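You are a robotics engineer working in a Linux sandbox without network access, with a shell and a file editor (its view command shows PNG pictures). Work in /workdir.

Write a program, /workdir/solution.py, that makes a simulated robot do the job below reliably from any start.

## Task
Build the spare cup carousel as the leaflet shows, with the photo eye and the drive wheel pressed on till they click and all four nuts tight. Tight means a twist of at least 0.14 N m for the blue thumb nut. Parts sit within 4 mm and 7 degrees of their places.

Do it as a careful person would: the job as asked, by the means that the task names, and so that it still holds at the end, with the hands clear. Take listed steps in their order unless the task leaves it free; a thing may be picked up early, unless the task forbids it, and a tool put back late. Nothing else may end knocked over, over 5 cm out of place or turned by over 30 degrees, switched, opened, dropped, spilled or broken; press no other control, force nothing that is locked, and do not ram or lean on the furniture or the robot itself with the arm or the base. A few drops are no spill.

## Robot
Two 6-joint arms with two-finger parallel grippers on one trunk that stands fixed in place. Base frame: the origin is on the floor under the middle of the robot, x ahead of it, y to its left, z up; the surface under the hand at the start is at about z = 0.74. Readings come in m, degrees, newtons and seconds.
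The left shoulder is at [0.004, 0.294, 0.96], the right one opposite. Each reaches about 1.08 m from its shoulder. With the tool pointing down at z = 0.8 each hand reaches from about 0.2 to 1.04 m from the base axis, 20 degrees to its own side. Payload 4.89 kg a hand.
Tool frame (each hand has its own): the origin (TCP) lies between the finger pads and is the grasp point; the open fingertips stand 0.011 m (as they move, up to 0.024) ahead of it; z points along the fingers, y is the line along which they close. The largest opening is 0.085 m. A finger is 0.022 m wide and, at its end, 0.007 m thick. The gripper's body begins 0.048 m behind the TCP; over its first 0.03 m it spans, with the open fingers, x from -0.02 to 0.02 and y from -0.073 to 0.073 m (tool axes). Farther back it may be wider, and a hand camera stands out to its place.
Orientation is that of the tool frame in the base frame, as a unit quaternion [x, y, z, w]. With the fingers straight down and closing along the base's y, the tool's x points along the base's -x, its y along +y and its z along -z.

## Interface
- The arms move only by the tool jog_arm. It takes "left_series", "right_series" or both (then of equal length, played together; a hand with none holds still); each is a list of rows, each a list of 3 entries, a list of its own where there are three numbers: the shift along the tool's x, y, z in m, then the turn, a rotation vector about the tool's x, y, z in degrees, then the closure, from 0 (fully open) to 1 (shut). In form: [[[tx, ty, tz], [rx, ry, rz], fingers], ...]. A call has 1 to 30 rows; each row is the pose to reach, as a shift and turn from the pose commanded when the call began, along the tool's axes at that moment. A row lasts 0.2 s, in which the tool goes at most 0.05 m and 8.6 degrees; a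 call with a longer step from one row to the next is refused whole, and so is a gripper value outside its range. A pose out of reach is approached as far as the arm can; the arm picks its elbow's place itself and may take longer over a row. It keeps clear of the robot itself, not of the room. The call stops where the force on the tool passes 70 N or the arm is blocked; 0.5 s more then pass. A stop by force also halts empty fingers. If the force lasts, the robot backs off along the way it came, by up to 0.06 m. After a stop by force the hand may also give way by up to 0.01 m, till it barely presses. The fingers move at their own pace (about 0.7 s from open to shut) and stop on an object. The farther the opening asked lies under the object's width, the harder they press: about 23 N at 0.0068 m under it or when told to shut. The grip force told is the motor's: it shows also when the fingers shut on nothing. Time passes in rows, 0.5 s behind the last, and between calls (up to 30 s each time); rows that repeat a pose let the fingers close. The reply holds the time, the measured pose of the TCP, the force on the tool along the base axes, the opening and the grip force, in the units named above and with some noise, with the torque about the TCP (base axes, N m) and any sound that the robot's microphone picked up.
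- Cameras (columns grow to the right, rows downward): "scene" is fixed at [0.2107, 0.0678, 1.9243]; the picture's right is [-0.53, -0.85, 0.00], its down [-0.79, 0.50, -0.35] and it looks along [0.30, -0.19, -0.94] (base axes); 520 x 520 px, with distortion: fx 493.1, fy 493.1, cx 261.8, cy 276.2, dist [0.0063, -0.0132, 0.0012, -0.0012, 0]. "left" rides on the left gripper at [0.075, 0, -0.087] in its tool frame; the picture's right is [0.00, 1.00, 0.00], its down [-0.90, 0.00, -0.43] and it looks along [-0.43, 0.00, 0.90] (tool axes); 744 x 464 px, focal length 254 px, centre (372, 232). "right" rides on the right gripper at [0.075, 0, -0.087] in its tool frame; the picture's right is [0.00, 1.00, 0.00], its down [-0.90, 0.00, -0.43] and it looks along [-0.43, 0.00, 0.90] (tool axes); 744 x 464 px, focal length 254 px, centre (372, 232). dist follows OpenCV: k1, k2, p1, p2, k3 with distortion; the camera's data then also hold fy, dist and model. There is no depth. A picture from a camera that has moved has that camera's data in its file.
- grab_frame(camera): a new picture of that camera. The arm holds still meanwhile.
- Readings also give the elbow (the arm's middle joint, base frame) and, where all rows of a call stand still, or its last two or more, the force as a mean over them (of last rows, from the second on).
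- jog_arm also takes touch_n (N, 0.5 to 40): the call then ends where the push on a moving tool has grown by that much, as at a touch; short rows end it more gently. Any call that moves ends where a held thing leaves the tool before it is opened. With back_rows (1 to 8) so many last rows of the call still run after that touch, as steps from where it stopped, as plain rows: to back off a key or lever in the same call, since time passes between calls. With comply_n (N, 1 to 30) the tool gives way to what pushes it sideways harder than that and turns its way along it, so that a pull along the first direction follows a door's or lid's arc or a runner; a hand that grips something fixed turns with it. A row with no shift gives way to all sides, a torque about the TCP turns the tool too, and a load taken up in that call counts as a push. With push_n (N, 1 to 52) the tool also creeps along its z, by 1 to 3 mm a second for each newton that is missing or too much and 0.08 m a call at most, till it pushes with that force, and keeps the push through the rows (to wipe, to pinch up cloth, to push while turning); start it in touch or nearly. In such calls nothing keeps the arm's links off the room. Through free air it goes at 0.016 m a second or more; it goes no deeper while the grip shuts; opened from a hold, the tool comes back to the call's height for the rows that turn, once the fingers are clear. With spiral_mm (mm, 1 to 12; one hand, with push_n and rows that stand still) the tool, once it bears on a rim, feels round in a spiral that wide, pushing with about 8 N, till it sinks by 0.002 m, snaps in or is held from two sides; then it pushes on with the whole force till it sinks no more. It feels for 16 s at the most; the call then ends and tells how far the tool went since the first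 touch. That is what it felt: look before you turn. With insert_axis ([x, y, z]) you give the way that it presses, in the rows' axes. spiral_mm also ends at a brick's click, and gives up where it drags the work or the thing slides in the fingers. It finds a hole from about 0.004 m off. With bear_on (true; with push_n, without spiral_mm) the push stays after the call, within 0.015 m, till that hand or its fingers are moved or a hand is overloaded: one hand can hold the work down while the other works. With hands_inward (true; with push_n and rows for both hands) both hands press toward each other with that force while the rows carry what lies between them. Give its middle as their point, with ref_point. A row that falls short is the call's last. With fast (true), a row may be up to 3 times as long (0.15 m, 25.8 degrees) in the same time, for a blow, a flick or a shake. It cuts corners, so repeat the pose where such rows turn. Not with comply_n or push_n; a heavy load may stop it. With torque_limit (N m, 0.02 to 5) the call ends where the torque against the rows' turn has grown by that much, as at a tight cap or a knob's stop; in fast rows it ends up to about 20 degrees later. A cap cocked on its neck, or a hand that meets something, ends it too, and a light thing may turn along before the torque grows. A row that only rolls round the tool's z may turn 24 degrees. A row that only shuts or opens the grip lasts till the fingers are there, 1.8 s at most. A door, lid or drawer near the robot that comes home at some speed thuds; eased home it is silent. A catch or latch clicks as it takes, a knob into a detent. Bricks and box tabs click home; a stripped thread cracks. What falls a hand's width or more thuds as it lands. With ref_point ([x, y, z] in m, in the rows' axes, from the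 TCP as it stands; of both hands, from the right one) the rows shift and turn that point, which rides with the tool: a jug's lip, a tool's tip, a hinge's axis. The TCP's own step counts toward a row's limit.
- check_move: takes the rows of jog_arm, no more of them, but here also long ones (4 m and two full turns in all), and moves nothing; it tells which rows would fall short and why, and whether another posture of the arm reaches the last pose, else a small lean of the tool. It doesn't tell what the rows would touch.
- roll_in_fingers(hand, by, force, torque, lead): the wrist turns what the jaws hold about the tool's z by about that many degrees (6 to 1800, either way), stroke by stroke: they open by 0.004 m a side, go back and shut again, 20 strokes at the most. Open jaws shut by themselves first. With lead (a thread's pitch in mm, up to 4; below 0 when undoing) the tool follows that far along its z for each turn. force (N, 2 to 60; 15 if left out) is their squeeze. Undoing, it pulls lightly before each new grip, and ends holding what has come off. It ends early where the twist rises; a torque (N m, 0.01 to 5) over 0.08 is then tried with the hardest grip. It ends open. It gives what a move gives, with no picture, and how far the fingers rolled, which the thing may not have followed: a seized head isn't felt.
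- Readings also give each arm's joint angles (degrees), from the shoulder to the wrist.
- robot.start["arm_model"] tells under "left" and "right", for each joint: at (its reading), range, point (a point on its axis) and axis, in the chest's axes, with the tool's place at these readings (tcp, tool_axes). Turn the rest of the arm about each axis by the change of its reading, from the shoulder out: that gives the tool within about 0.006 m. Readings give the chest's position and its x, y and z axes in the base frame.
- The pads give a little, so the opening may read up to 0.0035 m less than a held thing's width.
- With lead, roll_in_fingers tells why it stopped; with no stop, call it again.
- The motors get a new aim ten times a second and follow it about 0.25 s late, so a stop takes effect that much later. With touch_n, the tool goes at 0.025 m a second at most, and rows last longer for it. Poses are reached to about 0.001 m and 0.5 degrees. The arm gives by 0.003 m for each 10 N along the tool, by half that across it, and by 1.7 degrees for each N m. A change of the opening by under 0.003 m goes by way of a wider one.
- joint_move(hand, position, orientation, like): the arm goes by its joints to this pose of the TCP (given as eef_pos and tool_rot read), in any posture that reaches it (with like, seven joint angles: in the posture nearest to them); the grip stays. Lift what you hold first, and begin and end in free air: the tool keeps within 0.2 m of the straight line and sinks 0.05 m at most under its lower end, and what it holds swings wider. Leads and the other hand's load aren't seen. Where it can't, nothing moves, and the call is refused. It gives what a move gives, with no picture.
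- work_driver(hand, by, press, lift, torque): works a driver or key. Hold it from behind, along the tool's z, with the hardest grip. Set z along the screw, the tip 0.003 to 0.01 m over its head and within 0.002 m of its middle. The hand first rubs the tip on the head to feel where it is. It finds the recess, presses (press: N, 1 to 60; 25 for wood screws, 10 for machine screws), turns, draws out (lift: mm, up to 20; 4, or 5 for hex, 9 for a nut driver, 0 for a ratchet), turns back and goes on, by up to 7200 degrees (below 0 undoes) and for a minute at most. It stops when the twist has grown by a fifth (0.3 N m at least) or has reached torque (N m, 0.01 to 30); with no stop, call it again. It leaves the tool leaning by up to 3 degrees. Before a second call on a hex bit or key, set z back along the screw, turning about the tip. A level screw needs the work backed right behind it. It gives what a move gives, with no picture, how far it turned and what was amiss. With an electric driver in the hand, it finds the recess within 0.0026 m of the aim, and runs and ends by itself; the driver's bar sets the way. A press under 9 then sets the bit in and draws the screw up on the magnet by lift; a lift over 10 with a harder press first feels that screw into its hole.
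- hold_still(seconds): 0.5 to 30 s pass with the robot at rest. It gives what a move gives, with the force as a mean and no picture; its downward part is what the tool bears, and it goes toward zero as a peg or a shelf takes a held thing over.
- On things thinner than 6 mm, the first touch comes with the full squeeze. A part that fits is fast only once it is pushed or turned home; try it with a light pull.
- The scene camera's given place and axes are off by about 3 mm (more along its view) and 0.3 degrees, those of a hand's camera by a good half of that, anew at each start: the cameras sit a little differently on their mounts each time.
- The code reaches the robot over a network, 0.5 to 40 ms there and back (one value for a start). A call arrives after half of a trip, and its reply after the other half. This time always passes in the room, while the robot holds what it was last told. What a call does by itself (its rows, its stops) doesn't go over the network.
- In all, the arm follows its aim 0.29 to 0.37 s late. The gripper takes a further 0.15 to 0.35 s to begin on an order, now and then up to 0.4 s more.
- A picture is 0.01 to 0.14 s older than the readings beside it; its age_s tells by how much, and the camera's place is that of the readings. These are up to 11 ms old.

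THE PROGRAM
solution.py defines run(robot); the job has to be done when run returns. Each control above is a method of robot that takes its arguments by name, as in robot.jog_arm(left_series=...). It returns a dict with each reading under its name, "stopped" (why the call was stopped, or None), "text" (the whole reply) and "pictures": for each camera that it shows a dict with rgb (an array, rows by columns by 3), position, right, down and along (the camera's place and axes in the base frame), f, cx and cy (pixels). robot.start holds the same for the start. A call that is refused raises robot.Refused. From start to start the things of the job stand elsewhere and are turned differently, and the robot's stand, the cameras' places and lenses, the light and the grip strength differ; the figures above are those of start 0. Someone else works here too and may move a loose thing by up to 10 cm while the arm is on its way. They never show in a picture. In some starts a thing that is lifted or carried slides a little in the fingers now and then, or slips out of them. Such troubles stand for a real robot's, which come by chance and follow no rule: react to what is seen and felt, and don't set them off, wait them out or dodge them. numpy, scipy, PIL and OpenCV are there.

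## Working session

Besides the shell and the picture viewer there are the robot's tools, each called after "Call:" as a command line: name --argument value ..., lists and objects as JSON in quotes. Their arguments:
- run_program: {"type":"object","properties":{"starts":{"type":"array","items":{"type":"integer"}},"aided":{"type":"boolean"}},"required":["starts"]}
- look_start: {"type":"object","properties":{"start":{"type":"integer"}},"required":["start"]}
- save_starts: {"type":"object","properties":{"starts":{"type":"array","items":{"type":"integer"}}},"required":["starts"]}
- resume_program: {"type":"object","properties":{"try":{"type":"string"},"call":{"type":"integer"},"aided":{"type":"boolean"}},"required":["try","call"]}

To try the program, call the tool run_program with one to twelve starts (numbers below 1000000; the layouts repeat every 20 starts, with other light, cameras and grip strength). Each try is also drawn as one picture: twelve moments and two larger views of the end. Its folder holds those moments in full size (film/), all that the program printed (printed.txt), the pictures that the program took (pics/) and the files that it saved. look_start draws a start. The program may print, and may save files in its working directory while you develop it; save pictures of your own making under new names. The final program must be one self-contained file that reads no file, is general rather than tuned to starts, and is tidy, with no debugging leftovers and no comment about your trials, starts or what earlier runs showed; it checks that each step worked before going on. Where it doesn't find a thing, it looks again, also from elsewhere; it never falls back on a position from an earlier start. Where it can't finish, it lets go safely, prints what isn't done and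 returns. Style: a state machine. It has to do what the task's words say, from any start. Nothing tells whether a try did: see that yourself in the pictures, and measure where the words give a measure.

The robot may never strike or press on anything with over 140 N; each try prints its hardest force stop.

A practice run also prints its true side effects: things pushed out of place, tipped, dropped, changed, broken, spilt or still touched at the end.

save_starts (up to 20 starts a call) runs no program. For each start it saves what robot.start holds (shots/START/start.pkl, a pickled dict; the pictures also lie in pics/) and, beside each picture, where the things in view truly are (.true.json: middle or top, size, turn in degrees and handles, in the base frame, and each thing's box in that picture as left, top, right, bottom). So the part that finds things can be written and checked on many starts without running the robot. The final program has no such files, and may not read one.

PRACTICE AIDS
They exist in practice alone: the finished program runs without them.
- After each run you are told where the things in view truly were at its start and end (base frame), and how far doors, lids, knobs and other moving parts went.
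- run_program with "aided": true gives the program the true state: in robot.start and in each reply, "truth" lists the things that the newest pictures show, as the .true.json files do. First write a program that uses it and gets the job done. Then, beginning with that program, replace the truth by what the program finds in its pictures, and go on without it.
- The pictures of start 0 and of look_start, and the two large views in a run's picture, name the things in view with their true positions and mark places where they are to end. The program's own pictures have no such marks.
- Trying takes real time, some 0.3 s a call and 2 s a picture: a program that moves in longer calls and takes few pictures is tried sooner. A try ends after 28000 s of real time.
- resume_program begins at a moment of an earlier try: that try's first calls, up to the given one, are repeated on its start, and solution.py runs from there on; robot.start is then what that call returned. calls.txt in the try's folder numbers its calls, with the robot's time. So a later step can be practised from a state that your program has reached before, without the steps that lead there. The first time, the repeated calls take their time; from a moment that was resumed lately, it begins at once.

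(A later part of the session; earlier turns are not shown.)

```bash
cd /workdir && cat src/f_bench.py src/g_arm.py src/h_plan.py
```

```text
# ---------------------------------------------------------------- the bench

FIXTURES = np.vstack([
    round_shape(PLATE_R, PLATE_Z), columns(SOCKETS, SOCKET_R, SOCKET_Z),
    columns(box_corners((-0.012, 0.012), FRAME_AT[1] + np.array([-0.024, 0, 0.024]), (0,)), 0.013, FRAME_Z),
    round_shape(0.014, SHOULDER_Z), round_shape(0.0097, SPINDLE_Z), round_shape(0.0045, PIN_Z),
    round_shape(5.0, BENCH_Z), columns(box_corners((0,), (-5.66, 5.66), (0,)), 5.0, BENCH_Z + 0.08)])


class Bench:
    """What is known of the bench and of the parts on it."""

    def __init__(self, base, leaflet):
        self.base = base
        self.leaflet = leaflet
        self.rack = np.zeros((0, 4))
        self.loose = []
        self.fitted = []
        self.upset = set()

    @property
    def deck(self):
        """The deck, once it is fitted."""
        return next((thing for thing in self.fitted if thing.kind is DECK), None)

    def all_of(self, kind):
        return [thing for thing in self.loose if thing.kind is kind]

    def count_fitted(self, kind):
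        return sum(thing.kind is kind for thing in self.fitted)

    def missing(self):
        """The kinds of which a part is neither fitted nor on the map."""
        return [kind for kind in SMALL_KINDS + LARGE_KINDS
                if len(self.all_of(kind)) + self.count_fitted(kind) < kind.count]

    def obstacles(self, without=None):
        things = [thing.columns() for thing in self.loose + self.fitted if thing is not without]
        return np.vstack([moved(FIXTURES, self.base), self.rack] + things)

    def clearance(self, bodies, obstacles):
        """The least distance of bodies (x, y, z, round radius, flat radius) from the obstacles."""
        level = np.linalg.norm(bodies[:, None, :2] - obstacles[:, :2], axis=2) - obstacles[:, 3] - bodies[:, 4:]
        above = bodies[:, 2:3] - obstacles[:, 2]
        gaps = np.hypot(np.maximum(level, 0), np.maximum(above, 0)) + np.minimum(np.maximum(level, above), 0)
        behind, across, along = (self.leaflet.inverse() @ bodies[:, :3]).T
        outside = np.maximum([-behind, np.abs(across) - LEAFLET_HALF_W, along - LEAFLET_LENGTH], 0)
        leaflet = np.linalg.norm(outside, axis=0) - bodies[:, 4] - 0.008
        return float((np.minimum(gaps.min(1), leaflet) - bodies[:, 3]).min())

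    def lift_needed(self, bodies, obstacles, beside, beneath):
        """How far the bodies must be raised to keep these distances from what is beside and beneath them."""
        radii = bodies[:, 3:4]
        level = np.hypot(bodies[:, :1] - obstacles[:, 0], bodies[:, 1:2] - obstacles[:, 1])
        level = np.maximum(level - obstacles[:, 3] - bodies[:, 4:] - beside, 0)
        lifts = obstacles[:, 2] + beneath + np.sqrt(np.maximum(radii ** 2 - level ** 2, 0)) - bodies[:, 2:3]
        behind, across, along = (self.leaflet.inverse() @ bodies[:, :3]).T
        reach = bodies[:, 3] + bodies[:, 4] + beside + 0.006
        over_leaflet = np.minimum((behind + reach) / -self.leaflet.R[2, 0],
                                  (LEAFLET_LENGTH + reach - along) / self.leaflet.R[2, 2])
        return float(max(lifts[level <= radii].max(),
                         over_leaflet[np.abs(across) < LEAFLET_HALF_W + reach].max(initial=-np.inf)))

    def inset(self, point):
        """How far a point lies within the edges of the bench."""
        local = self.base.inverse() @ point
        return min(min(value - low, high - value) for value, (low, high) in zip(local, BENCH_SPAN))

    def floor_seen(self, view, pixel, height):
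        """The height of the surface under a thing whose point so high over its foot shows at the pixel."""
        discs = [(thing.pose.p + UP * top, radius) for kind, top, radius in
                 ((RING, RING_H, RING_R[1]), (DECK, DECK_H, DECK_R))
                 for thing in self.loose + self.fitted if thing.kind is kind]
        for centre, radius in discs + [(self.base.p + UP * PLATE_Z, PLATE_R)]:
            if apart(view.ground(pixel, centre[2] + height), centre) < radius:
                return centre[2]
        point = view.ground(pixel, BENCH_Z + height)
        near, far = self.leaflet.inverse() @ np.array([view.camera.p, point])
        if near[0] < 0 < far[0] and abs(np.interp(0, [near[0], far[0]], [near[1], far[1]])) < LEAFLET_HALF_W:
            return None
        return BENCH_Z if self.inset(point) > 0 else None

    def spot_large(self, view, kind):
        if kind is PANE:
            sheet = box_corners((0,), (-LEAFLET_HALF_W - 0.01, LEAFLET_HALF_W + 0.01), (-0.01, LEAFLET_LENGTH + 0.01))
            blanks = [self.leaflet @ sheet] + [thing.corners(0.01) for thing in self.fitted]
            return spot_panes(view, self.base, view.hull_mask(*map(view.project, blanks)))
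        thing = spot_deck(view, self.base) if kind is DECK else spot_ring(view, self.base)
        return [thing] if thing else []

    def note(self, view, held=None, large=()):
        """Takes in the loose parts that a picture shows, all small ones and the large ones asked for."""
        masks = colour_masks(view)
        for thing in self.fitted + [held]:
            if thing and thing.kind.colour:
                masks[thing.kind.colour] &= ~view.hull_mask(view.project(thing.corners(0.003)))
        sightings = spot_small(view, masks, self.floor_seen, self.upset)
        for kind in large:
            sightings += self.spot_large(view, kind)
        seen = [self.merge(thing) for thing in sightings if self.count_fitted(thing.kind) < thing.kind.count]
        for kind in {thing.kind for thing in seen}:
            fresh = [thing for thing in seen if thing.kind is kind]
            unseen = [thing for thing in self.all_of(kind) if thing not in seen]
            unseen.sort(key=lambda old: (not view.lookup(view.free, old.pose.p)[1],
                                         min(apart(old.pose.p, new.pose.p) for new in fresh)))
            known = len(self.all_of(kind)) + self.count_fitted(kind) + (held is not None and held.kind is kind)
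            for thing in unseen[:max(known - kind.count, 0)]:
                self.loose.remove(thing)
        return seen

    def merge(self, sighting):
        """Puts a sighting on the map and gives the map's entry for it."""
        kind = sighting.kind
        for thing in self.all_of(kind):
            distance = apart(thing.middle, sighting.middle)
            if distance < 0.018 or kind.count == 1:
                better = sighting.share > thing.share if kind is PANE else sighting.blur < 1.3 * thing.blur
                if better or (distance > 8 * sighting.blur and kind is not PANE):
                    thing.pose, thing.blur, thing.share = sighting.pose, sighting.blur, sighting.share
                return thing
        self.loose.append(sighting)
        return sighting

    def note_rack(self):
        """Puts the rack on the map, by the panes that stand in it."""
        panes = [pane for pane in self.all_of(PANE) if pane.pose.p[2] < RACK_WALL_Z]
        if len(panes) * len(PANE_LINE) > len(self.rack):
            self.rack = np.vstack([moved(columns(PANE_LINE, 0.02, RACK_WALL_Z - RACK_Z), pane.pose) for pane in panes])

    def turn_deck(self, pose):
        """Gives the fitted deck this pose, and moves what it carries along with it."""
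        deck = self.deck
        change = pose @ deck.pose.inverse()
        for thing in self.loose + self.fitted:
            if thing.pose.p[2] > deck.pose.p[2] + DECK_H / 2 and thing.kind is not EYE:
                thing.pose = change @ thing.pose
        deck.pose = pose

    def free_spots(self, thing):
        """Spots on the bench with room for a thing and the fingers, those near the base first."""
        margin = thing.kind.radius + 0.03
        xs, ys = (np.arange(low + margin, high - margin, 0.03) for low, high in BENCH_SPAN)
        obstacles = self.obstacles(without=thing)
        obstacles = obstacles[obstacles[:, 2] > BENCH_Z]
        spots = [spot for spot in self.base @ box_corners(xs, ys, (BENCH_Z,))
                 if self.clearance(np.array([[*spot, 0.0, margin]]), obstacles) > 0]
        return sorted(spots, key=lambda spot: apart(spot, self.base.p) + 1.5 * apart(spot, thing.pose.p))

# ---------------------------------------------------------------- the arms

FULL_OPENING = 0.085
ROLL_LIMIT = 166.0

# Ways from one spot to another: how far they go aside, at what share of the way they get there,
# and whether the wrist turns early (1), midway (0) or late (-1).
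DETOURS = [(0.0, 0.0, 0)] + [(aside, inset, early) for aside in (0.0, 0.04, -0.04, 0.08, -0.08, 0.14, -0.14, 0.2, -0.2)
                             for inset in (0.33, 0.08) for early in (0, 1, -1)]


@lru_cache(maxsize=8)
def hand_spheres(opening):
    """Spheres (x, y, z, radius in the tool's axes) that cover the gripper and its camera."""
    half, tip = opening / 2, tip_reach(opening)
    spheres = [(0, 0, -0.088, 0.040), (0, 0, -0.125, 0.043), (0, 0, -0.16, 0.044), (0, 0, -0.20, 0.046),
               (0, 0, -0.242, 0.055), (0.080, 0, -0.099, 0.023), (0.055, 0, -0.116, 0.02),
               (-0.036, 0, -0.096, 0.023), (-0.036, 0, -0.116, 0.023)]
    for side in (-1, 1):
        for x in (-1, 0, 1):
            spheres += [(x * 0.0075, side * (half + 0.0037), tip - 0.004, 0.004),
                        (x * 0.007, side * (half + 0.0045), tip - 0.012, 0.005),
                        (x * 0.006, side * (half + 0.006), tip - 0.022, 0.0065),
                        (x * 0.005, side * (half + 0.008), tip - 0.033, 0.009)]
        for x in (-1, 1):
            spheres += [(x * 0.006, side * (half + 0.015), tip - 0.048, 0.014),
                        (x * 0.006, side * (0.036 + 0.5 * half), -0.05, 0.015),
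                        (x * 0.006, side * (0.042 + 0.35 * half), -0.072, 0.016)]
    return np.array(spheres)


class Linkage:
    """Where an arm's wrist and forearm are for a pose of its tool."""

    def __init__(self, model, chest):
        points = chest @ model["point"]
        axes = np.array(model["axis"]) @ chest.R.T
        side, tcp = axes[1], chest @ model["tcp"]
        self.root = at_height(points[0], points[1][2])
        self.offset = (points[6] - points[0]) @ side
        self.upper = np.linalg.norm(np.cross(points[3] - points[1], side))
        self.fore = np.linalg.norm(np.cross(points[4] - points[3], side))
        self.wrist = abs((points[6] - points[4]) @ axes[5])
        self.hand = abs((tcp - points[5]) @ chest.R @ np.array(model["tool_axes"])[2])

    def solve(self, tool):
        """The reach to spare, the last joint's angle, and spheres that cover wrist and forearm."""
        along = tool.R[:, 2]
        centre = tool.p - self.hand * along
        radial = max(apart(centre, self.root), 0.2)
        swing = bearing_of(centre - self.root) - np.degrees(np.arcsin(self.offset / radial))
        side = heading(swing + 90.0)
        ahead = unit(np.cross(along, side))
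        roll = np.degrees(np.arctan2(np.cross(tool.R[:, 0], ahead) @ -along, -ahead @ tool.R[:, 0]))
        inner = centre - self.wrist * ahead
        end = inner - self.offset * side
        span = np.linalg.norm(end - self.root)
        spare = min(self.upper + self.fore - 0.008 - span, span - 0.16)
        chord = (end - self.root) / span
        bend = np.arccos(np.clip((self.fore ** 2 + span ** 2 - self.upper ** 2) / (2 * self.fore * span), -1, 1))
        to_elbow = -np.cos(bend) * chord + np.sin(bend) * np.cross(chord, side)
        centres = [inner, (inner + end) / 2] + [end + to_elbow * s for s in (0, 0.06, 0.12, 0.2, 0.28)]
        return spare, roll, np.column_stack([centres, np.full(len(centres), 0.052)])

    def free_yaw(self, tool):
        """The tool's yaw, counted so that the last joint never passes its stop between two poses."""
        roll = self.solve(tool)[1]
        return wrap(tool_yaw(tool) - roll) + roll


class Arm:
    """One arm with its gripper and its camera.  Its load is a Thing posed in the tool's frame."""

    def __init__(self, link, name):
        self.link = link
        self.name = name
        start = link.reply
        chest = Pose(np.array(start["chest position"]), np.array(start["chest axes"]).T)
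        self.linkage = Linkage(start["arm_model"][name], chest)
        self.closure = float(np.clip(1 - self.opening / FULL_OPENING, 0, 1))
        self.park = tool_pose([0.40, np.sign(self.linkage.root[1]) * 0.52, 1.05])
        self.mount = np.zeros(7)
        self.gains = None
        self.base = None
        self.load = None

    def reading(self, what):
        return self.link.reply[f"{self.name}_{what}"]

    @property
    def tool(self):
        return Pose(np.array(self.reading("eef_pos")), Rotation.from_quat(self.reading("tool_rot")).as_matrix())

    @property
    def opening(self):
        return self.reading("grip_width")

    @property
    def force(self):
        return np.array(self.reading("ft_force"))

    @property
    def held(self):
        """The load, posed in the base frame."""
        return self.load and Thing(self.load.kind, self.tool @ self.load.pose)

    def grips(self, kind):
        return abs(self.opening - kind.width) < 0.003

    def view_of(self, reply):
        return View(reply["pictures"][self.name], self.tool, self.opening, self.mount)

    def take_picture(self):
        return self.view_of(self.link.call("grab_frame", camera=self.name))

    def reaches(self, tool, slack=0.0):
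        spare, roll, _ = self.linkage.solve(tool)
        return spare >= -slack and abs(roll) <= ROLL_LIMIT + 500 * slack

    def within_reach(self, tool):
        """The pose, drawn toward the shoulder as far as it has to be."""
        inward = unit(at_height(self.linkage.root - tool.p, 0.0))
        for _ in range(40):
            if self.linkage.solve(tool)[0] >= 0:
                break
            tool = tool.shifted(0.005 * inward)
        return tool

    def bodies(self, tool, opening, load=None):
        """What may run into something, as rows of x, y, z, round radius and flat radius."""
        spheres = np.vstack([moved(hand_spheres(opening), tool), self.linkage.solve(tool)[2]])
        bodies = np.column_stack([spheres, np.zeros(len(spheres))])
        return np.vstack([bodies, Thing(load.kind, tool @ load.pose).bodies()]) if load else bodies

    def play(self, poses, **options):
        """Moves the tool through the poses, one a row; gives the reason if it was stopped."""
        while poses:
            here, rows = self.tool.inverse(), []
            for pose in poses[:30]:
                step = here @ pose
                rotation = Rotation.from_matrix(step.R).as_rotvec(degrees=True)
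                if np.linalg.norm(rotation) > 160 and rows:
                    break
                rows.append([step.p.tolist(), rotation.tolist(), self.closure])
            poses = poses[len(rows):]
            stopped = self.link.call("jog_arm", **{f"{self.name}_series": rows}, **options)["stopped"]
            if self.load and not self.grips(self.load.kind):
                raise Failure(f"the {self.load.kind.name} slipped out of the fingers")
            if stopped:
                return stopped
        return None

    def line(self, start, goal, step):
        """Poses on the straight way from start to goal, turning the way the wrist allows."""
        yaws = [self.linkage.free_yaw(pose) for pose in (start, goal)]
        tilts = [tool_tilt(pose) for pose in (start, goal)]
        angle = np.hypot(yaws[1] - yaws[0], tilts[1] - tilts[0])
        count = int(max(np.linalg.norm(goal.p - start.p) / step, angle / 7.0)) + 1
        shares = np.arange(1, count) / count
        return [tool_pose(start.p + s * (goal.p - start.p), np.interp(s, [0, 1], yaws),
                          np.interp(s, [0, 1], tilts)) for s in shares] + [goal]

    def move(self, goal, step=0.02, rest=0, **options):
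        return self.play(self.line(self.tool, goal, step) + [goal] * rest, **options)

    def settle(self, goal, tolerance):
        """Takes out what is left of the way to the goal."""
        for _ in range(2):
            if np.linalg.norm(goal.p - self.tool.p) < tolerance and angle_between(self.tool, goal) < 0.4:
                break
            if self.move(goal, 0.005, rest=1):
                raise Failure(f"the {self.name} hand was stopped")

    def over_ground(self, track, bench, obstacles):
        """The track at the least heights at which it is clear; None if these are out of reach."""
        points = np.array([pose.p for pose in track])
        yaws = np.array([tool_yaw(pose) for pose in track])
        gone = np.cumsum([0, *np.linalg.norm(np.diff(points[:, :2], axis=0), axis=1) + np.abs(wrap(np.diff(yaws))) / 1000])
        care = np.clip(np.minimum(gone, gone[-1] - gone) / 0.04, 0, 1)
        kind = self.load and self.load.kind
        beside, beneath = (0.008, np.clip(kind.height - kind.gap + 0.003, 0.012, 0.025)) if kind else (0.016, 0.016)
        lifts = np.array([bench.lift_needed(self.bodies(pose, self.opening, self.load), obstacles, share * beside, beneath)
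                          for pose, share in zip(track, care)])
        heights = points[:, 2] + (lifts if kind else np.maximum(lifts, 0))
        heights = grey_closing(maximum_filter1d(heights, 3), 7, mode="nearest")
        for end in (0, -1):
            near = np.abs(gone - gone[end]) < 0.03
            heights[near] = np.maximum(heights[near], points[end, 2])
        way = [Pose(at_height(pose.p, height), pose.R) for pose, height in zip(track, heights)]
        return way if all(self.reaches(pose, 0.006) for pose in way) else None

    def toil(self, way, bench):
        """The time that a way takes, counted for more where the load would fall far."""
        if not self.load:
            return len(way)
        feet = [pose @ self.load.pose.p for pose in way]
        return sum(1 + ((foot[2] - BENCH_Z) / 0.04) ** 2 + 5 * (bench.inset(foot) < 0.05) for foot in feet)

    def route(self, goal, bench):
        """The way to the goal.  A load is kept low, and is taken round things rather than over them."""
        start, obstacles = self.tool, bench.obstacles()
        step, span = 0.015 if self.load else 0.03, goal.p - start.p
        if not self.load and apart(start.p, goal.p) > 0.03:
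            obstacles = np.vstack([obstacles, moved(round_shape(5.0, BENCH_Z + ROLLER.height), bench.base)])
        best, least = None, np.inf
        for aside, inset, early in DETOURS:
            shift = aside * heading(bearing_of(span) + 90)
            corners = [Pose(start.p + share * span + shift, pose.R) for share, pose in
                       ((inset, goal if early > 0 else start), (1 - inset, start if early < 0 else goal))]
            stations = [start] + corners * (inset > 0) + [goal]
            track = [start] + [pose for a, b in zip(stations, stations[1:]) for pose in self.line(a, b, step)]
            way = len(track) * (1.5 if self.load else 1) < least and self.over_ground(track, bench, obstacles)
            if way:
                way = [start] + way[:1] + way + way[-1:] + [goal]
                way = [pose for a, b in zip(way, way[1:]) for pose in self.line(a, b, 1.4 * step)]
                if self.toil(way, bench) < least:
                    best, least = way, self.toil(way, bench)
            if best and (not self.load or apart(start.p, goal.p) < 0.05):
                break
        if not best:
            raise Failure(f"the {self.name} arm has no clear way")
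        return best

    def travel(self, goal, bench):
        stopped = self.play(self.route(goal, bench))
        if stopped:
            raise Failure(f"the {self.name} arm was stopped on its way: {stopped}")

    def vantage(self, tool, bench):
        """The pose, raised till it is clear of everything and drawn in till it is within reach."""
        for _ in range(3):
            tool = self.within_reach(tool)
            tool = tool.raised(max(bench.lift_needed(self.bodies(tool, self.opening), bench.obstacles(), 0.002, 0.01), 0))
        return tool

    def set_opening(self, opening):
        self.closure = float(np.clip(1 - opening / FULL_OPENING, 0, 1))
        return self.play([self.tool] * 2)

    def push_down(self, force, spiral=None):
        """Presses straight down with the force, if asked feeling for a hole within spiral mm."""
        options = {"push_n": force}
        if spiral:
            options.update(spiral_mm=spiral, insert_axis=(-UP @ self.tool.R).tolist())
        return self.play([self.tool] * (3 if spiral else 10), **options)


class Link:
    """The robot's controls, with its latest reply."""

    def __init__(self, robot):
        self.robot = robot
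        self.reply = robot.start
        self.clicked = False

    def call(self, control, **arguments):
        try:
            reply = getattr(self.robot, control)(**arguments)
        except self.robot.Refused as refusal:
            raise Failure(f"{control} was refused: {refusal}") from refusal
        self.reply = {**self.reply, **reply}
        heard = [line for line in reply["text"].splitlines() if line.startswith("heard")]
        self.clicked |= any("snap" in line or "click" in line for line in heard)
        return reply



# ---------------------------------------------------------------- choosing a grip

TILTS = (0.0, 12.0, -12.0, 24.0, -24.0, 36.0, -36.0)

# An arm takes a part from the pose source to the pose target; grip is the tool's pose on the part.
Move = namedtuple("Move", "cost arm grip source target")


def open_width(kind):
    return kind.width + (0.012 if kind is PANE else 0.018)


def pose_cost(bench, obstacles, arm, kind, tool):
    """How awkward a pose of the tool on a part is; infinite if it can't be taken."""
    if abs(tool.R[2, 1]) > 0.05 or tool.R[2, 2] > -0.69:
        return np.inf
    if not (arm.reaches(tool) and arm.reaches(tool.raised(kind.hover))):
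        return np.inf
    bodies = arm.bodies(tool, open_width(kind))
    tall = obstacles[obstacles[:, 2] > (bodies[:, 2] - bodies[:, 3]).min() - 0.0005]
    room = bench.clearance(bodies, tall) if len(tall) else 0.05
    if room < 0.001:
        return np.inf
    spare, roll, _ = arm.linkage.solve(tool)
    return 0.008 / min(room, 0.03) + (roll / 200) ** 2 + 0.5 * (spare < 0.015)


def best_turn(bench, obstacles, arm, kind, pose, grip):
    """The least cost of gripping a part that has this pose, and the like pose that it goes with."""
    return min(((pose_cost(bench, obstacles, arm, kind, turned @ grip), turned) for turned in kind.turns(pose)),
               key=lambda option: option[0])


def plan_move(bench, arms, thing, target, tilts=TILTS):
    """The best way for one of the arms to take a thing to the target; None if there is none."""
    kind, obstacles = thing.kind, bench.obstacles(without=thing)
    leans = thing.lean, Thing(kind, target).lean
    best = Move(np.inf, None, None, None, None)
    for tilt in tilts if leans[0] == leans[1] else (0.0,):
        for order, arm in enumerate(arms):
            for yaw in kind.yaws:
                for slant in {np.mean(leans), -np.mean(leans)}:
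                    cost, grip = abs(tilt) / 10 + 0.7 * order, kind.grip(yaw, slant + tilt)
                    if cost < best.cost:
                        pick_cost, source = best_turn(bench, obstacles, arm, kind, thing.pose, grip)
                        cost += pick_cost
                    if cost < best.cost:
                        place_cost, turned = best_turn(bench, obstacles, arm, kind, target, grip)
                        cost += place_cost
                    if cost < best.cost:
                        best = Move(cost, arm, grip, source, turned)
    return best if best.arm else None
```

```bash
cd /workdir && cat src/d_parts.py src/e_find.py
```

```text
# ---------------------------------------------------------------- the parts

STUDS = STUD_CIRCLE * heading(45.0 + np.arange(4) * 90.0)


def roller_outline(eye):
    collar = arc([0, 0, 0.0286], 0.0104, 36, "yellow", -1)
    foot, shoulder, *sides = cylinder_outline(eye, 0.012, 0.0005, 0.027, "yellow")
    if np.hypot(eye[0], eye[1]) < 0.2 * eye[2]:
        return [foot, shoulder, collar]
    return [foot, bevelled(only(collar, facing(collar, eye) > 0), -1)] + sides


def bearing_outline(eye):
    return [arc([0, 0, 0.014], 0.0197, 48, "blue", 1), arc([0, 0, 0.014], 0.0137, 36, "blue", -1)]


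def eye_outline(eye):
    return cylinder_outline(eye, 0.0092, 0.0005, 0.013, "red") + [arc([0, 0, 0.0135], 0.004, 16, "red", -1)]


def wheel_outline(eye):
    return cylinder_outline(eye, 0.0198, 0.001, 0.013, "red") + [arc([0, 0, 0.014], 0.0152, 40, "red", -1)]


def nut_outline(eye):
    bore = arc([0, 0, 0.014 if eye[2] > 0.007 else 0.0], 0.0033, 10, "blue", -1)
    return cylinder_outline(eye, 0.0103, NUT_COLLAR[1], 0.014, "navy") + [bore]


def motor_outline(eye):
    """The motor's x runs along its length, from the shaft to the label."""
    corners = np.array([[1, -1, 0], [1, 1, 0], [-1, 1, 0], [-1, -1, 0]]) * (*MOTOR_HALF, 0)
    edges = []
    for k in range(4):
        a, b, out = corners[k], corners[(k + 1) % 4], heading(90.0 * k)
        seen = (eye - a) @ out > 0
        z = UP * (0.0005 if seen else MOTOR_H - 0.0005)
        for channel, sign in (("grey", 0), ("teal", 1)):
            edges.append(segment(a + z, b + z, out, 10 + 6 * (k % 2), channel, sign))
    return edges


def deck_circles(eye):
    """The edges of the deck that tell where its middle is.  Its x points to the middle of its rail."""
    rim = arc(UP * DECK_H, DECK_R - 0.0004, 40, "grey", 0, 95, 265)
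    rail = arc(UP * DECK_H, RAIL_R[0], 50, "grey", 1, -86, 86)
    boss = arc(UP * BOSS_H, BOSS_R, 30, "grey", 1)
    return [only(rim, facing(rim, eye) < -0.01), only(rail, facing(rail, eye) < -0.01),
            only(boss, facing(boss, eye) < 0), arc(UP * BOSS_H, BORE_R, 20, "grey", -1)]


def stud_outline(eye):
    top = STUD_H - DECK_H - RING_H
    return cylinder_outline(eye, STUD_R, 0.0, top - 0.0007, "dark", 14) + [arc(UP * top, 0.0023, 12, "grey", 1)]


def deck_marks(eye, nuts=0):
    """The edges that tell how the deck is turned: the rail's posts, the studs and the nuts on them."""
    edges = []
    for k, stud in enumerate(STUDS):
        edges += outline_at(nut_outline if k < nuts else stud_outline, Pose(stud + UP * (DECK_H + RING_H)), eye)
    for angle in (-90.0, -30.0, 30.0, 90.0):
        for side in (-1, 1):
            out = heading(angle + side * 90.0)
            inner, outer = (r * heading(angle) + POST_HALF_T * out for r in RAIL_R)
            if angle * side < 90:
                edges.append(segment(inner + UP * POST_H, outer + UP * POST_H, out, 5, "grey", 1))
                continue
            seen = (eye - inner) @ out > 0
            corner = outer if seen == ((eye - inner) @ heading(angle) < 0) else inner
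            level = UP * (DECK_H if seen else POST_H)
            edges += [segment(inner + level, outer + level, out, 8, "dark", 1),
                      segment(corner + UP * DECK_H, corner + UP * POST_H, out, 8, "dark", 1)]
    return edges


def deck_outline(eye, nuts=0):
    return deck_circles(eye) + deck_marks(eye, nuts)


def ring_outline(eye):
    outer = arc(UP * RING_H, RING_R[1], 60, "pale", 1)
    inner = arc(UP * RING_H, RING_R[0], 36, "pale", -1)
    holes = [arc(stud + UP * RING_H, 0.0035, 12, "grey", -1) for stud in STUDS]
    return [only(outer, facing(outer, eye) < 0), only(inner, facing(inner, eye) > 0)] + holes


def pane_top(eye):
    """A pane's origin is under its middle, and its x points out of its convex side."""
    return [arc([-PANE_R, 0, PANE_H], PANE_R + side * PANE_HALF_T, 36, "pale", side,
                1 - PANE_HALF_ARC, PANE_HALF_ARC - 1) for side in (-1, 1)]


def pane_ends(eye):
    """An end shows as a pale upright strip, or else as the end of the pale top."""
    edges = []
    for end in (-1, 1):
        radial, out = heading(end * PANE_HALF_ARC), heading(end * (PANE_HALF_ARC + 90))
        middle = PANE_R * (radial - heading(0.0))
        inner, outer = middle - PANE_HALF_T * radial, middle + PANE_HALF_T * radial
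        if (eye - middle) @ out > 0:
            edges += [segment(corner + UP * 0.02, corner + UP * PANE_H, corner - middle, 16, "pale", 1)
                      for corner in (inner, outer)]
        else:
            corner = outer if (eye - middle) @ radial > 0 else inner
            edges += [segment(inner + UP * PANE_H, outer + UP * PANE_H, out, 6, "pale", 1),
                      segment(corner + UP * 0.02, corner + UP * PANE_H, out, 12, "grey", 0)]
    return edges


def pane_outline(eye):
    return pane_top(eye) + pane_ends(eye)


def pane_foot(eye):
    """The foot shows through the pane as a pale band, on the side toward the eye."""
    ends = np.sign(eye[1]) * np.array([-3.0, PANE_HALF_ARC - 1])
    return [arc([-PANE_R, 0, 0], PANE_R + side * PANE_HALF_T, 30, "grey", side, *ends) for side in (-1, 1)]


def whole_pane(eye):
    return pane_outline(eye) + pane_foot(eye)


def columns(points, radius, top):
    """Upright cylinders as rows of x, y, z of the top, radius."""
    points = np.atleast_2d(points)
    return np.column_stack([points[:, :2], np.full(len(points), top), np.full(len(points), radius)])


def moved(shape, pose):
    return np.column_stack([pose @ shape[:, :3], shape[:, 3:]])


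def round_shape(radius, top):
    return columns(np.zeros(3), radius, top)


PANE_LINE = PANE_R * (heading(np.linspace(-1, 1, 21) * (PANE_HALF_ARC - 0.8)) - heading(0.0))


@dataclass(eq=False)
class Kind:
    """A sort of part.

    gap is how high over its foot the fingertips end when they hold it, and period the turn after
    which it looks the same (0 if it is round).  It is held at hold_at, with one of the tool's yaws.
    """
    name: str
    count: int
    outline: callable
    shape: np.ndarray
    width: float
    gap: float
    colour: str = None
    period: float = 0.0
    yaws: tuple = (0.0,)
    hold_at: tuple = (0.0, 0.0)

    @property
    def height(self):
        return float(self.shape[:, 2].max())

    @property
    def radius(self):
        return float((np.hypot(self.shape[:, 0], self.shape[:, 1]) + self.shape[:, 3]).max())

    @property
    def hover(self):
        """How far above its grip the hand looks at the part."""
        return self.height - self.gap + (0.02 if self.colour or self is PANE else 0.045)

    def grip(self, yaw, tilt):
        """The pose of the tool that holds the part, in the part's frame.

        Tilts from 45 on are for a part that lies on its side at one end of its way at least.
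        """
        inset = 0.015 if self is PANE else 0.005
        cos, sin = np.abs(heading(tilt)[:2])
        along, across = inset * cos + 0.011 * sin, inset * sin + 0.011 * cos
        if abs(tilt) < 45:
            point = at_height(self.hold_at, self.gap + along)
        else:
            height = np.interp(abs(tilt), [45, 135], [along + 0.001, self.height - along - 0.001])
            point = UP * height - heading(yaw) * np.sign(tilt) * max(across + 0.001 - self.width / 2, 0)
        pad = tool_pose(point, yaw, tilt)
        return pad.shifted((inset - tip_reach(self.width)) * pad.R[:, 2])

    def resting(self, point, yaw, lean=0.0):
        """The part's pose when it rests at the point: upright, on its side (lean 90) or upside down (180)."""
        axes = turn("z", yaw) @ turn("y", lean)
        return Pose(point + (UP * (self.width if lean == 90 else self.height) - axes[:, 2] * self.height) / 2, axes)

    def turns(self, pose):
        """The poses in which the part looks the same as in this one."""
        return [Pose(pose.p, pose.R @ turn("z", yaw)) for yaw in np.arange(0.0, 360.0, self.period or 15.0)]


ROLLER = Kind("ball roller", 6, roller_outline, round_shape(0.012, 0.040), 0.024, 0.018, "yellow")
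BEARING = Kind("bearing", 1, bearing_outline, round_shape(0.0235, 0.014), 0.047, 0.0025, "blue")
EYE = Kind("photo eye", 1, eye_outline, round_shape(0.0093, 0.0135), 0.0185, 0.0025, "red")
WHEEL = Kind("drive wheel", 1, wheel_outline, round_shape(0.020, 0.014), 0.040, 0.0025, "red")
NUT = Kind("thumb nut", 4, nut_outline, round_shape(0.0108, 0.014), 0.021, 0.003, "blue")
MOTOR = Kind("gear motor", 1, motor_outline, np.vstack([
    columns(box_corners((-0.012, 0, 0.012), (0,), (0,)), 0.018, MOTOR_H),
    columns(box_corners((-0.025, 0.025), (-0.013, 0.013), (0,)), 0.006, MOTOR_H),
    columns([SHAFT_AT, 0, 0], 0.003, SHAFT_H)]), 0.036, 0.0115, "teal", 360.0, (0.0, 180.0))
DECK = Kind("deck", 1, deck_outline, np.vstack([
    round_shape(DECK_R, DECK_H), round_shape(BOSS_R, BOSS_H), columns(STUDS, 0.003, STUD_H),
    columns(PANE_R * heading(np.linspace(-90, 90, 46)), 0.007, RAIL_H)]),
    0.044, DECK_H + 0.002, period=360.0, yaws=(90.0, -90.0))
RING = Kind("hub ring", 1, ring_outline, round_shape(RING_R[1], RING_H), 0.039, 0.003,
            period=90.0, yaws=(90.0, -90.0), hold_at=(0.0392, 0.0))
PANE = Kind("drum pane", 3, pane_outline, columns(PANE_LINE, 0.0035, PANE_H), 0.004, PANE_H - 0.034,
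            period=360.0, yaws=(90.0, -90.0))
SMALL_KINDS = (ROLLER, BEARING, EYE, MOTOR, WHEEL, NUT)
LARGE_KINDS = (DECK, RING, PANE)


@dataclass(eq=False)
class Thing:
    """A part where it was last seen, how large a pixel was there and what share of its outline showed."""
    kind: Kind
    pose: Pose
    blur: float = 0.0
    share: float = 0.0

    @property
    def lean(self):
        """0 if it stands, 90 if it lies and 180 if it is upside down."""
        return 90.0 * round(self.pose.lean / 90)

    @property
    def middle(self):
        return self.pose @ (UP * self.kind.height / 2)

    def columns(self):
        if self.lean == 0:
            return moved(self.kind.shape, self.pose)
        radius = self.kind.radius
        return columns(self.middle, np.hypot(radius, self.kind.height / 2), self.middle[2] + radius)

    def bodies(self):
        """Its underside, as rows of x, y, z, round radius and flat radius."""
        if self.pose.lean < 10:
            return np.insert(moved(self.kind.shape * [1, 1, 0, 1], self.pose), 3, 0.0, axis=1)
        return np.array([[*self.middle, np.hypot(self.kind.radius, self.kind.height / 2), 0.0]])

    def corners(self, margin):
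        """Points whose hull covers it."""
        shape = self.kind.shape
        rims = shape[:, None, :3] + (shape[:, None, 3:] + margin) * heading(np.arange(0.0, 360.0, 20.0))
        rims = rims.reshape(-1, 3)
        return self.pose @ np.vstack([rims + UP * margin, rims * [1, 1, 0] - UP * margin])


# ---------------------------------------------------------------- finding things

def bench_gains(view, base, known):
    """Gains that give the bench its proper colour and brightness."""
    xs, ys = (np.arange(low + 0.02, high - 0.02, 0.006) for low, high in BENCH_SPAN)
    grid = np.stack(np.broadcast_arrays(xs[:, None], ys[None, :], BENCH_Z), -1)
    colours, seen = view.lookup(view.raw, base @ grid)
    colours = colours[seen & (np.hypot(grid[..., 0], grid[..., 1]) > PLATE_R)].astype(float)
    colours = colours[(colours[:, 1] > 70) & (colours[:, 1] < 250)]
    if known is None:
        greenness = colours[:, 1] / (colours[:, 0] + colours[:, 2] + 1)
        low, high = np.percentile(greenness, [55, 85])
        return BENCH_COLOUR / np.median(colours[(greenness >= low) & (greenness <= high)], 0)
    shares = unit(colours * known)
    bench = colours[np.linalg.norm(shares - unit(BENCH_COLOUR), axis=1) < 0.03]
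    return BENCH_COLOUR / np.median(bench, 0) if len(bench) > 400 else known


def colour_masks(view):
    smooth = cv2.GaussianBlur(view.rgb, (0, 0), 0.7)
    hue, saturation, value = cv2.split(cv2.cvtColor(smooth / 255, cv2.COLOR_RGB2HSV))
    chroma = saturation * value * 255
    masks = {"yellow": (hue > 34) & (hue < 72) & (saturation > 0.40) & (chroma > 20),
             "red": ((hue < 30) | (hue > 335)) & (saturation > 0.25) & (chroma > 28),
             "blue": (hue > 195) & (hue < 250) & (saturation > 0.27) & (chroma > 20),
             "teal": (hue > 135) & (hue < 180) & (saturation > 0.2) & (chroma > 14)}
    return {name: mask & view.free for name, mask in masks.items()}


def blobs(mask):
    """The hulls of the mask's patches."""
    closed = cv2.morphologyEx(mask.astype(np.uint8), cv2.MORPH_CLOSE, np.ones((3, 3)))
    contours = cv2.findContours(closed, cv2.RETR_EXTERNAL, cv2.CHAIN_APPROX_SIMPLE)[0]
    return [cv2.convexHull(contour)[:, 0] for contour in contours if cv2.contourArea(contour) > 16]


def footprint(view, hull, z):
    """The middle, the short and long side, and the long side's heading of a patch at height z."""
    points = view.ground(hull, z)[:, :2].astype(np.float32)
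    middle, sides, angle = cv2.minAreaRect(points * 1000)
    return at_height(np.array(middle) / 1000, z), min(sides) / 1000, max(sides) / 1000, \
        angle + 90 * (sides[1] > sides[0])


def motor_end(view, pose):
    """The motor's pose turned so that the shaft is at its proper end; None if that can't be told."""
    def greyness(x):
        patch = box_corners(x + np.linspace(-0.003, 0.003, 5), np.linspace(-0.005, 0.005, 7), (MOTOR_H + 0.001,))
        colours = view.lookup(view.rgb, pose @ patch)[0]
        return float(np.mean((colours[:, 0] + 5) / (colours[:, 1] + 5)))

    lead = greyness(SHAFT_AT + 0.002) - greyness(-SHAFT_AT - 0.002) + greyness(0.025) - greyness(-0.025)
    if abs(lead) < 0.03:
        return None
    return Pose.flat(pose.p, pose.yaw + 180 * (lead < 0))


def ball_end(view, pose):
    """A lying roller's pose, turned end for end if its shiny ball shows at the other end."""
    def glitter(z):
        patch = box_corners((0.0,), np.linspace(-0.006, 0.006, 9), z + np.linspace(-0.003, 0.003, 5))
        return view.lookup(view.channel("grey"), pose @ patch)[0].std()

    if glitter(0.034) >= glitter(-0.006):
        return pose
    return pose @ Pose(UP * 0.028, turn("y", 180.0) @ turn("z", 180.0))


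def fit_small(view, kind, guess):
    """A small part near the guess, or None."""
    lying = 45 < guess.lean < 135
    pose, share = fit_flat([view], kind.outline, guess, kind.period > 0 or lying, reaches=(5, 2.5, 1.5), least=5)
    if kind is MOTOR and share > 0.45:
        pose = motor_end(view, pose)
    if kind is ROLLER and lying:
        pose, share = fit_flat([view], kind.outline, ball_end(view, pose), True, reaches=(2.5, 1.5), least=5)
    return Thing(kind, pose, view.pixel_size(pose.p), share) if pose and share > 0.45 else None


def fit_tumbled(view, kind, foot):
    """A small part that may lie on its side or upside down near this point of the surface, or None."""
    lying = [kind.resting(foot + (kind is ROLLER) * 0.006 * heading(yaw), yaw, 90.0) for yaw in np.arange(0.0, 360, 15)]
    lying.sort(key=lambda pose: -view.support(kind.outline, pose))
    guesses = [Pose(foot)] + lying[:3] + [kind.resting(foot, 0.0, 180.0)] * (kind is not ROLLER)
    things = [thing for thing in (fit_small(view, kind, guess) for guess in guesses) if thing]
    return max(things, key=lambda thing: thing.share + 0.1 * (thing.lean == 0), default=None)


def spot_small(view, masks, floor_seen, upset):
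    """The small parts in a picture.  floor_seen tells the height that one rests at; the upset kinds may have fallen."""
    found = []
    for kind in SMALL_KINDS:
        middle = {ROLLER: 0.014, BEARING: 0.014, MOTOR: 0.010}.get(kind, 0.007)
        size = 0.039 if kind is BEARING else kind.width
        tumbles = kind in upset and kind in (ROLLER, EYE, NUT)
        for hull in blobs(masks[kind.colour]):
            floor = floor_seen(view, (hull.min(0) + hull.max(0)) / 2, middle)
            if floor is None:
                continue
            centre, short, long, angle = footprint(view, hull, floor + middle)
            slant = apart(centre, view.camera.p) / (view.camera.p[2] - centre[2])
            slack = 0.02 * slant * (kind is MOTOR) + 0.008 * tumbles
            if (slant > 1.6 or not 0.75 * size - 0.005 * tumbles < short < 1.3 * size + slack
                    or long > 2.5 * kind.radius + slant * kind.height + 0.012 * tumbles):
                continue
            foot = at_height(centre, floor)
            found.append(fit_tumbled(view, kind, foot) if tumbles
                         else fit_small(view, kind, Pose.flat(foot, angle * (kind is MOTOR))))
    return [thing for thing in found if thing]


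def neutral_image(view):
    """1 where the picture is grey or white, 0 where it is as green as the bench."""
    red, green, blue = cv2.split(cv2.GaussianBlur(view.rgb, (0, 0), 1.0))
    return np.clip(1.2 - 12 * (np.abs(green - (red + blue) / 2) + 0.5 * np.abs(red - blue)) / (green + 20), 0, 1)


def best_disc(view, base, image, z, bands, step):
    """Where round bands (inner radius, outer radius, weight) of an image add up best."""
    xs = np.arange(base.p[0] - 0.4, base.p[0] + 0.6, step)
    ys = np.arange(base.p[1] - 0.8, base.p[1] + 0.8, step)
    laid, seen = view.from_above(image, xs, ys, z)
    half = int(max(outer for _, outer, _ in bands) / step) + 1
    radii = np.hypot(*np.mgrid[-half:half + 1, -half:half + 1]) * step
    score = np.zeros_like(laid)
    for inner, outer, weight in bands:
        kernel = ((radii >= inner) & (radii < outer)).astype(np.float32)
        kernel /= kernel.sum()
        cover = cv2.filter2D(seen.astype(np.float32), -1, kernel)
        mean = cv2.filter2D(laid * seen, -1, kernel) / np.maximum(cover, 1e-3)
        score += np.where(cover > 0.5, weight * mean, -9)
    i, j = np.unravel_index(score.argmax(), score.shape)
    return np.array([xs[i], ys[j], z]), float(score[i, j])


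def darkest_turn(view, centre, points, period, step):
    """The turn about the centre that lays the points on the darkest pixels."""
    yaws = np.arange(0.0, period, step)
    grey, seen = view.lookup(view.channel("grey"), centre + np.stack([points @ turn("z", a).T for a in yaws]))
    grey = np.where(seen, grey - np.mean(grey[seen]), 0.0)
    return float(yaws[grey.sum(1).argmin()])


def fit_ring(view, centre):
    spots = (STUDS[:, None] + 0.0015 * heading(np.arange(6) * 60.0)).reshape(-1, 3) + UP * RING_H
    pose, _ = fit_flat([view], lambda eye: ring_outline(eye)[:2], Pose.flat(centre), reaches=(6, 3), least=5)
    guess = Pose.flat(pose.p, darkest_turn(view, pose.p, spots, 90.0, 1.0))
    pose, share = fit_flat([view], ring_outline, guess, True, reaches=(3, 2, 1.5), least=4)
    return Thing(RING, pose, view.pixel_size(pose.p), share) if share > 0.5 else None


def spot_ring(view, base):
    bright = np.clip((view.channel("grey") - 70) / 30, 0, 1)
    bands = ((0, 0.016, -0.6), (0.028, 0.054, 1.0), (0.066, 0.075, -0.6))
    centre, score = best_disc(view, base, neutral_image(view) * bright, BENCH_Z + RING_H, bands, 0.002)
    return fit_ring(view, at_height(centre, BENCH_Z)) if score > 0.3 else None


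def fit_deck(view, guess, sweep, nuts=0):
    """The deck near the guess and turned from it by sweep at the most, or None."""
    pose, _ = fit_flat([view], deck_circles, guess, reaches=(8, 4, 2), least=6)
    pose = view.likeliest(partial(deck_marks, nuts=nuts),
                          [Pose.flat(pose.p, guess.yaw + yaw) for yaw in np.arange(-sweep, sweep, 0.5)])
    pose, share = fit_flat([view], partial(deck_outline, nuts=nuts), pose, True, reaches=(2.5, 1.5), least=6)
    return Thing(DECK, pose, view.pixel_size(pose.p), share) if share > 0.4 else None


def spot_deck(view, base):
    grey = view.channel("grey")
    image = neutral_image(view) * np.clip((grey - 45) / 25, 0, 1) * np.clip((190 - grey) / 25, 0, 1)
    plate = base @ (PLATE_R * heading(np.arange(0.0, 360, 10)) + UP * PLATE_Z)
    image = image * ~view.hull_mask(view.project(plate))
    bands = ((0.03, 0.105, 1.0), (0.105, 0.134, 0.3), (0.142, 0.16, -0.8))
    centre, score = best_disc(view, base, image.astype(np.float32), BENCH_Z + DECK_H, bands, 0.004)
    if score < 0.6:
        return None
    centre = at_height(centre, BENCH_Z)
    rail = np.vstack([r * heading(np.linspace(-90, 90, 91)) for r in (0.122, 0.126)]) + UP * (DECK_H + 0.012)
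    return fit_deck(view, Pose.flat(centre, darkest_turn(view, centre, rail, 360.0, 1.0)), 10.0)


def pane_axis(pose):
    return pose @ [-PANE_R, 0.0, 0.0]


def slid(pose, sweep):
    """The poses of a pane that is slid along its arc, by sweep at the most."""
    axis = Pose(np.array([-PANE_R, 0.0, 0.0]))
    return [pose @ axis @ Pose.flat([0, 0, 0], angle) @ axis.inverse() for angle in np.arange(-sweep, sweep, 0.4)]


def fit_pane(view, guess, sweep):
    """Lays an arc on a pane's top edge and slides it along till the ends fit too."""
    pose, _ = fit_flat([view], pane_top, guess, reaches=(5, 3, 2), least=5)
    pose = view.likeliest(pane_outline, slid(pose, sweep))
    pose, share = fit_flat([view], pane_outline, pose, True, reaches=(2, 1.5), least=5)
    return Thing(PANE, pose, view.pixel_size(pose.p + UP * PANE_H), share) if share > 0.6 else None


def spot_panes(view, base, blank):
    """The panes that stand on the bench, by their pale top edges; the blank pixels are left out."""
    step, yaws = 0.0015, np.arange(0.0, 360.0, 6.0)
    xs, ys = (centre + np.arange(low, high, step) for centre, (low, high) in zip(base.p, BENCH_SPAN))
    pale, seen = view.from_above(view.channel("pale") * ~blank, xs, ys, RACK_Z + PANE_H)
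    ridges = cv2.morphologyEx(pale, cv2.MORPH_TOPHAT, cv2.getStructuringElement(cv2.MORPH_ELLIPSE, (5, 5)))
    ridges = np.clip(ridges / 20, 0, 1) * seen
    half = int(0.065 / step)
    scores = []
    for yaw in yaws:
        kernel = np.zeros((2 * half + 1, 2 * half + 1), np.float32)
        for across, weight in ((0.0, 1.0), (-0.006, -0.5), (0.006, -0.5)):
            cells = np.round((PANE_LINE + [across, 0, 0]) @ turn("z", yaw).T / step).astype(int) + half
            kernel[cells[:, 0], cells[:, 1]] = weight / len(cells)
        scores.append(cv2.filter2D(ridges, -1, kernel, borderType=cv2.BORDER_CONSTANT))
    best, turned = np.max(scores, 0), np.argmax(scores, 0)
    found = []
    for _ in range(4 * PANE.count):
        i, j = np.unravel_index(best.argmax(), best.shape)
        if best[i, j] < 0.45:
            break
        best[np.hypot((xs - xs[i])[:, None], (ys - ys[j])[None, :]) < 0.025] = 0
        pane = fit_pane(view, Pose.flat([xs[i], ys[j], RACK_Z], yaws[turned[i, j]]), 20.0)
        if pane and all(apart(pane_axis(pane.pose), pane_axis(other.pose)) > 0.015 for other in found):
            found.append(pane)
    return found


def spot_leaflet(views, base):
    """The leaflet's pose (the middle of its lower edge, x behind it, z up along it) and its score."""
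    slope = np.array([np.sin(np.radians(LEAFLET_LEAN)), 0, np.cos(np.radians(LEAFLET_LEAN))])
    across = np.linspace(-1, 1, 15)[:, None] * [0, LEAFLET_HALF_W - 0.006, 0]
    sides = np.array([[0, -1, 0], [0, 1, 0]])[:, None]
    rising = np.linspace(0.01, 0.12, 6)[:, None] * slope
    paper = np.vstack([across + 0.005 * slope, *(rising + sides * (LEAFLET_HALF_W - 0.005))])
    bench = np.vstack([across - [0.008, 0, 0], *(rising + sides * (LEAFLET_HALF_W + 0.012))])
    origins = base @ box_corners(np.arange(0.16, 0.36, 0.004), np.arange(-0.25, 0.25, 0.006), (BENCH_Z,))
    images = [np.clip((view.channel("pale") - 120) / 50, 0, 1) for view in views]
    best = (None, 0.0)
    for yaw in base.yaw + np.arange(-18.0, 18.1, 3.0):
        score = 0.0
        for view, image in zip(views, images):
            on, off = (view.lookup(image, origins[:, None] + points @ turn("z", yaw).T) for points in (paper, bench))
            score = score + ((on[0] - off[0]) * on[1] * off[1]).mean(1)
        if score.max() > best[1]:
            best = (Pose(origins[score.argmax()], turn("z", yaw) @ turn("y", LEAFLET_LEAN)), float(score.max()))
    return best


def refit(view, thing):
    """A large part near where it was last seen, or None."""
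    if thing.kind is PANE:
        return fit_pane(view, thing.pose, 10.0)
    if thing.kind is DECK:
        return fit_deck(view, thing.pose, 10.0)
    return fit_ring(view, thing.pose.p)


def fit_held(view, load):
    """A held part's pose in the tool's frame, and the share of its outline that fits.

    The height of a small part in the fingers doesn't show well, so it is taken to be as it was gripped.
    """
    kind, held, pad = load.kind, view.tool @ load.pose, view.tool @ [0.0, 0.0, 0.015]
    outline, reaches = kind.outline, (6, 3, 1.5)

    def pose_of(values):
        swing = Rotation.from_rotvec(view.tool.R @ values[3:], degrees=True).as_matrix()
        return Pose(pad + values[:3] + swing @ (held.p - pad), swing @ held.R)

    if kind is DECK:
        held = (fit_deck(view, held, 12.0) or Thing(kind, held)).pose
    if kind is PANE:
        outline, reaches = whole_pane, (2.5, 2, 1.5)
        held = view.likeliest(pane_top, [held.shifted(held.R[:, 0] * x) for x in np.arange(-0.002, 0.002, 0.0004)])
        held = view.likeliest(pane_outline, slid(held, 3.0))
        swings = box_corners(np.arange(-2.0, 2.1, 0.25), np.arange(-3.0, 3.1, 0.5), (0.0,))
        held = view.likeliest(outline, [pose_of(np.array([0, 0, 0, *swing])) for swing in swings])
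    turnable = 2.0 if kind.period else 0.02
    spread = [0.003, 0.003, 0.00003, 0.02, 0.02, turnable] if kind.colour else [0.003, 0.003, 0.002, 2.0, 3.0, turnable]
    fit = fit_outline([view], outline, pose_of, np.zeros(6), spread, reaches, least=5)
    return view.tool.inverse() @ pose_of(fit.values), fit.share
```

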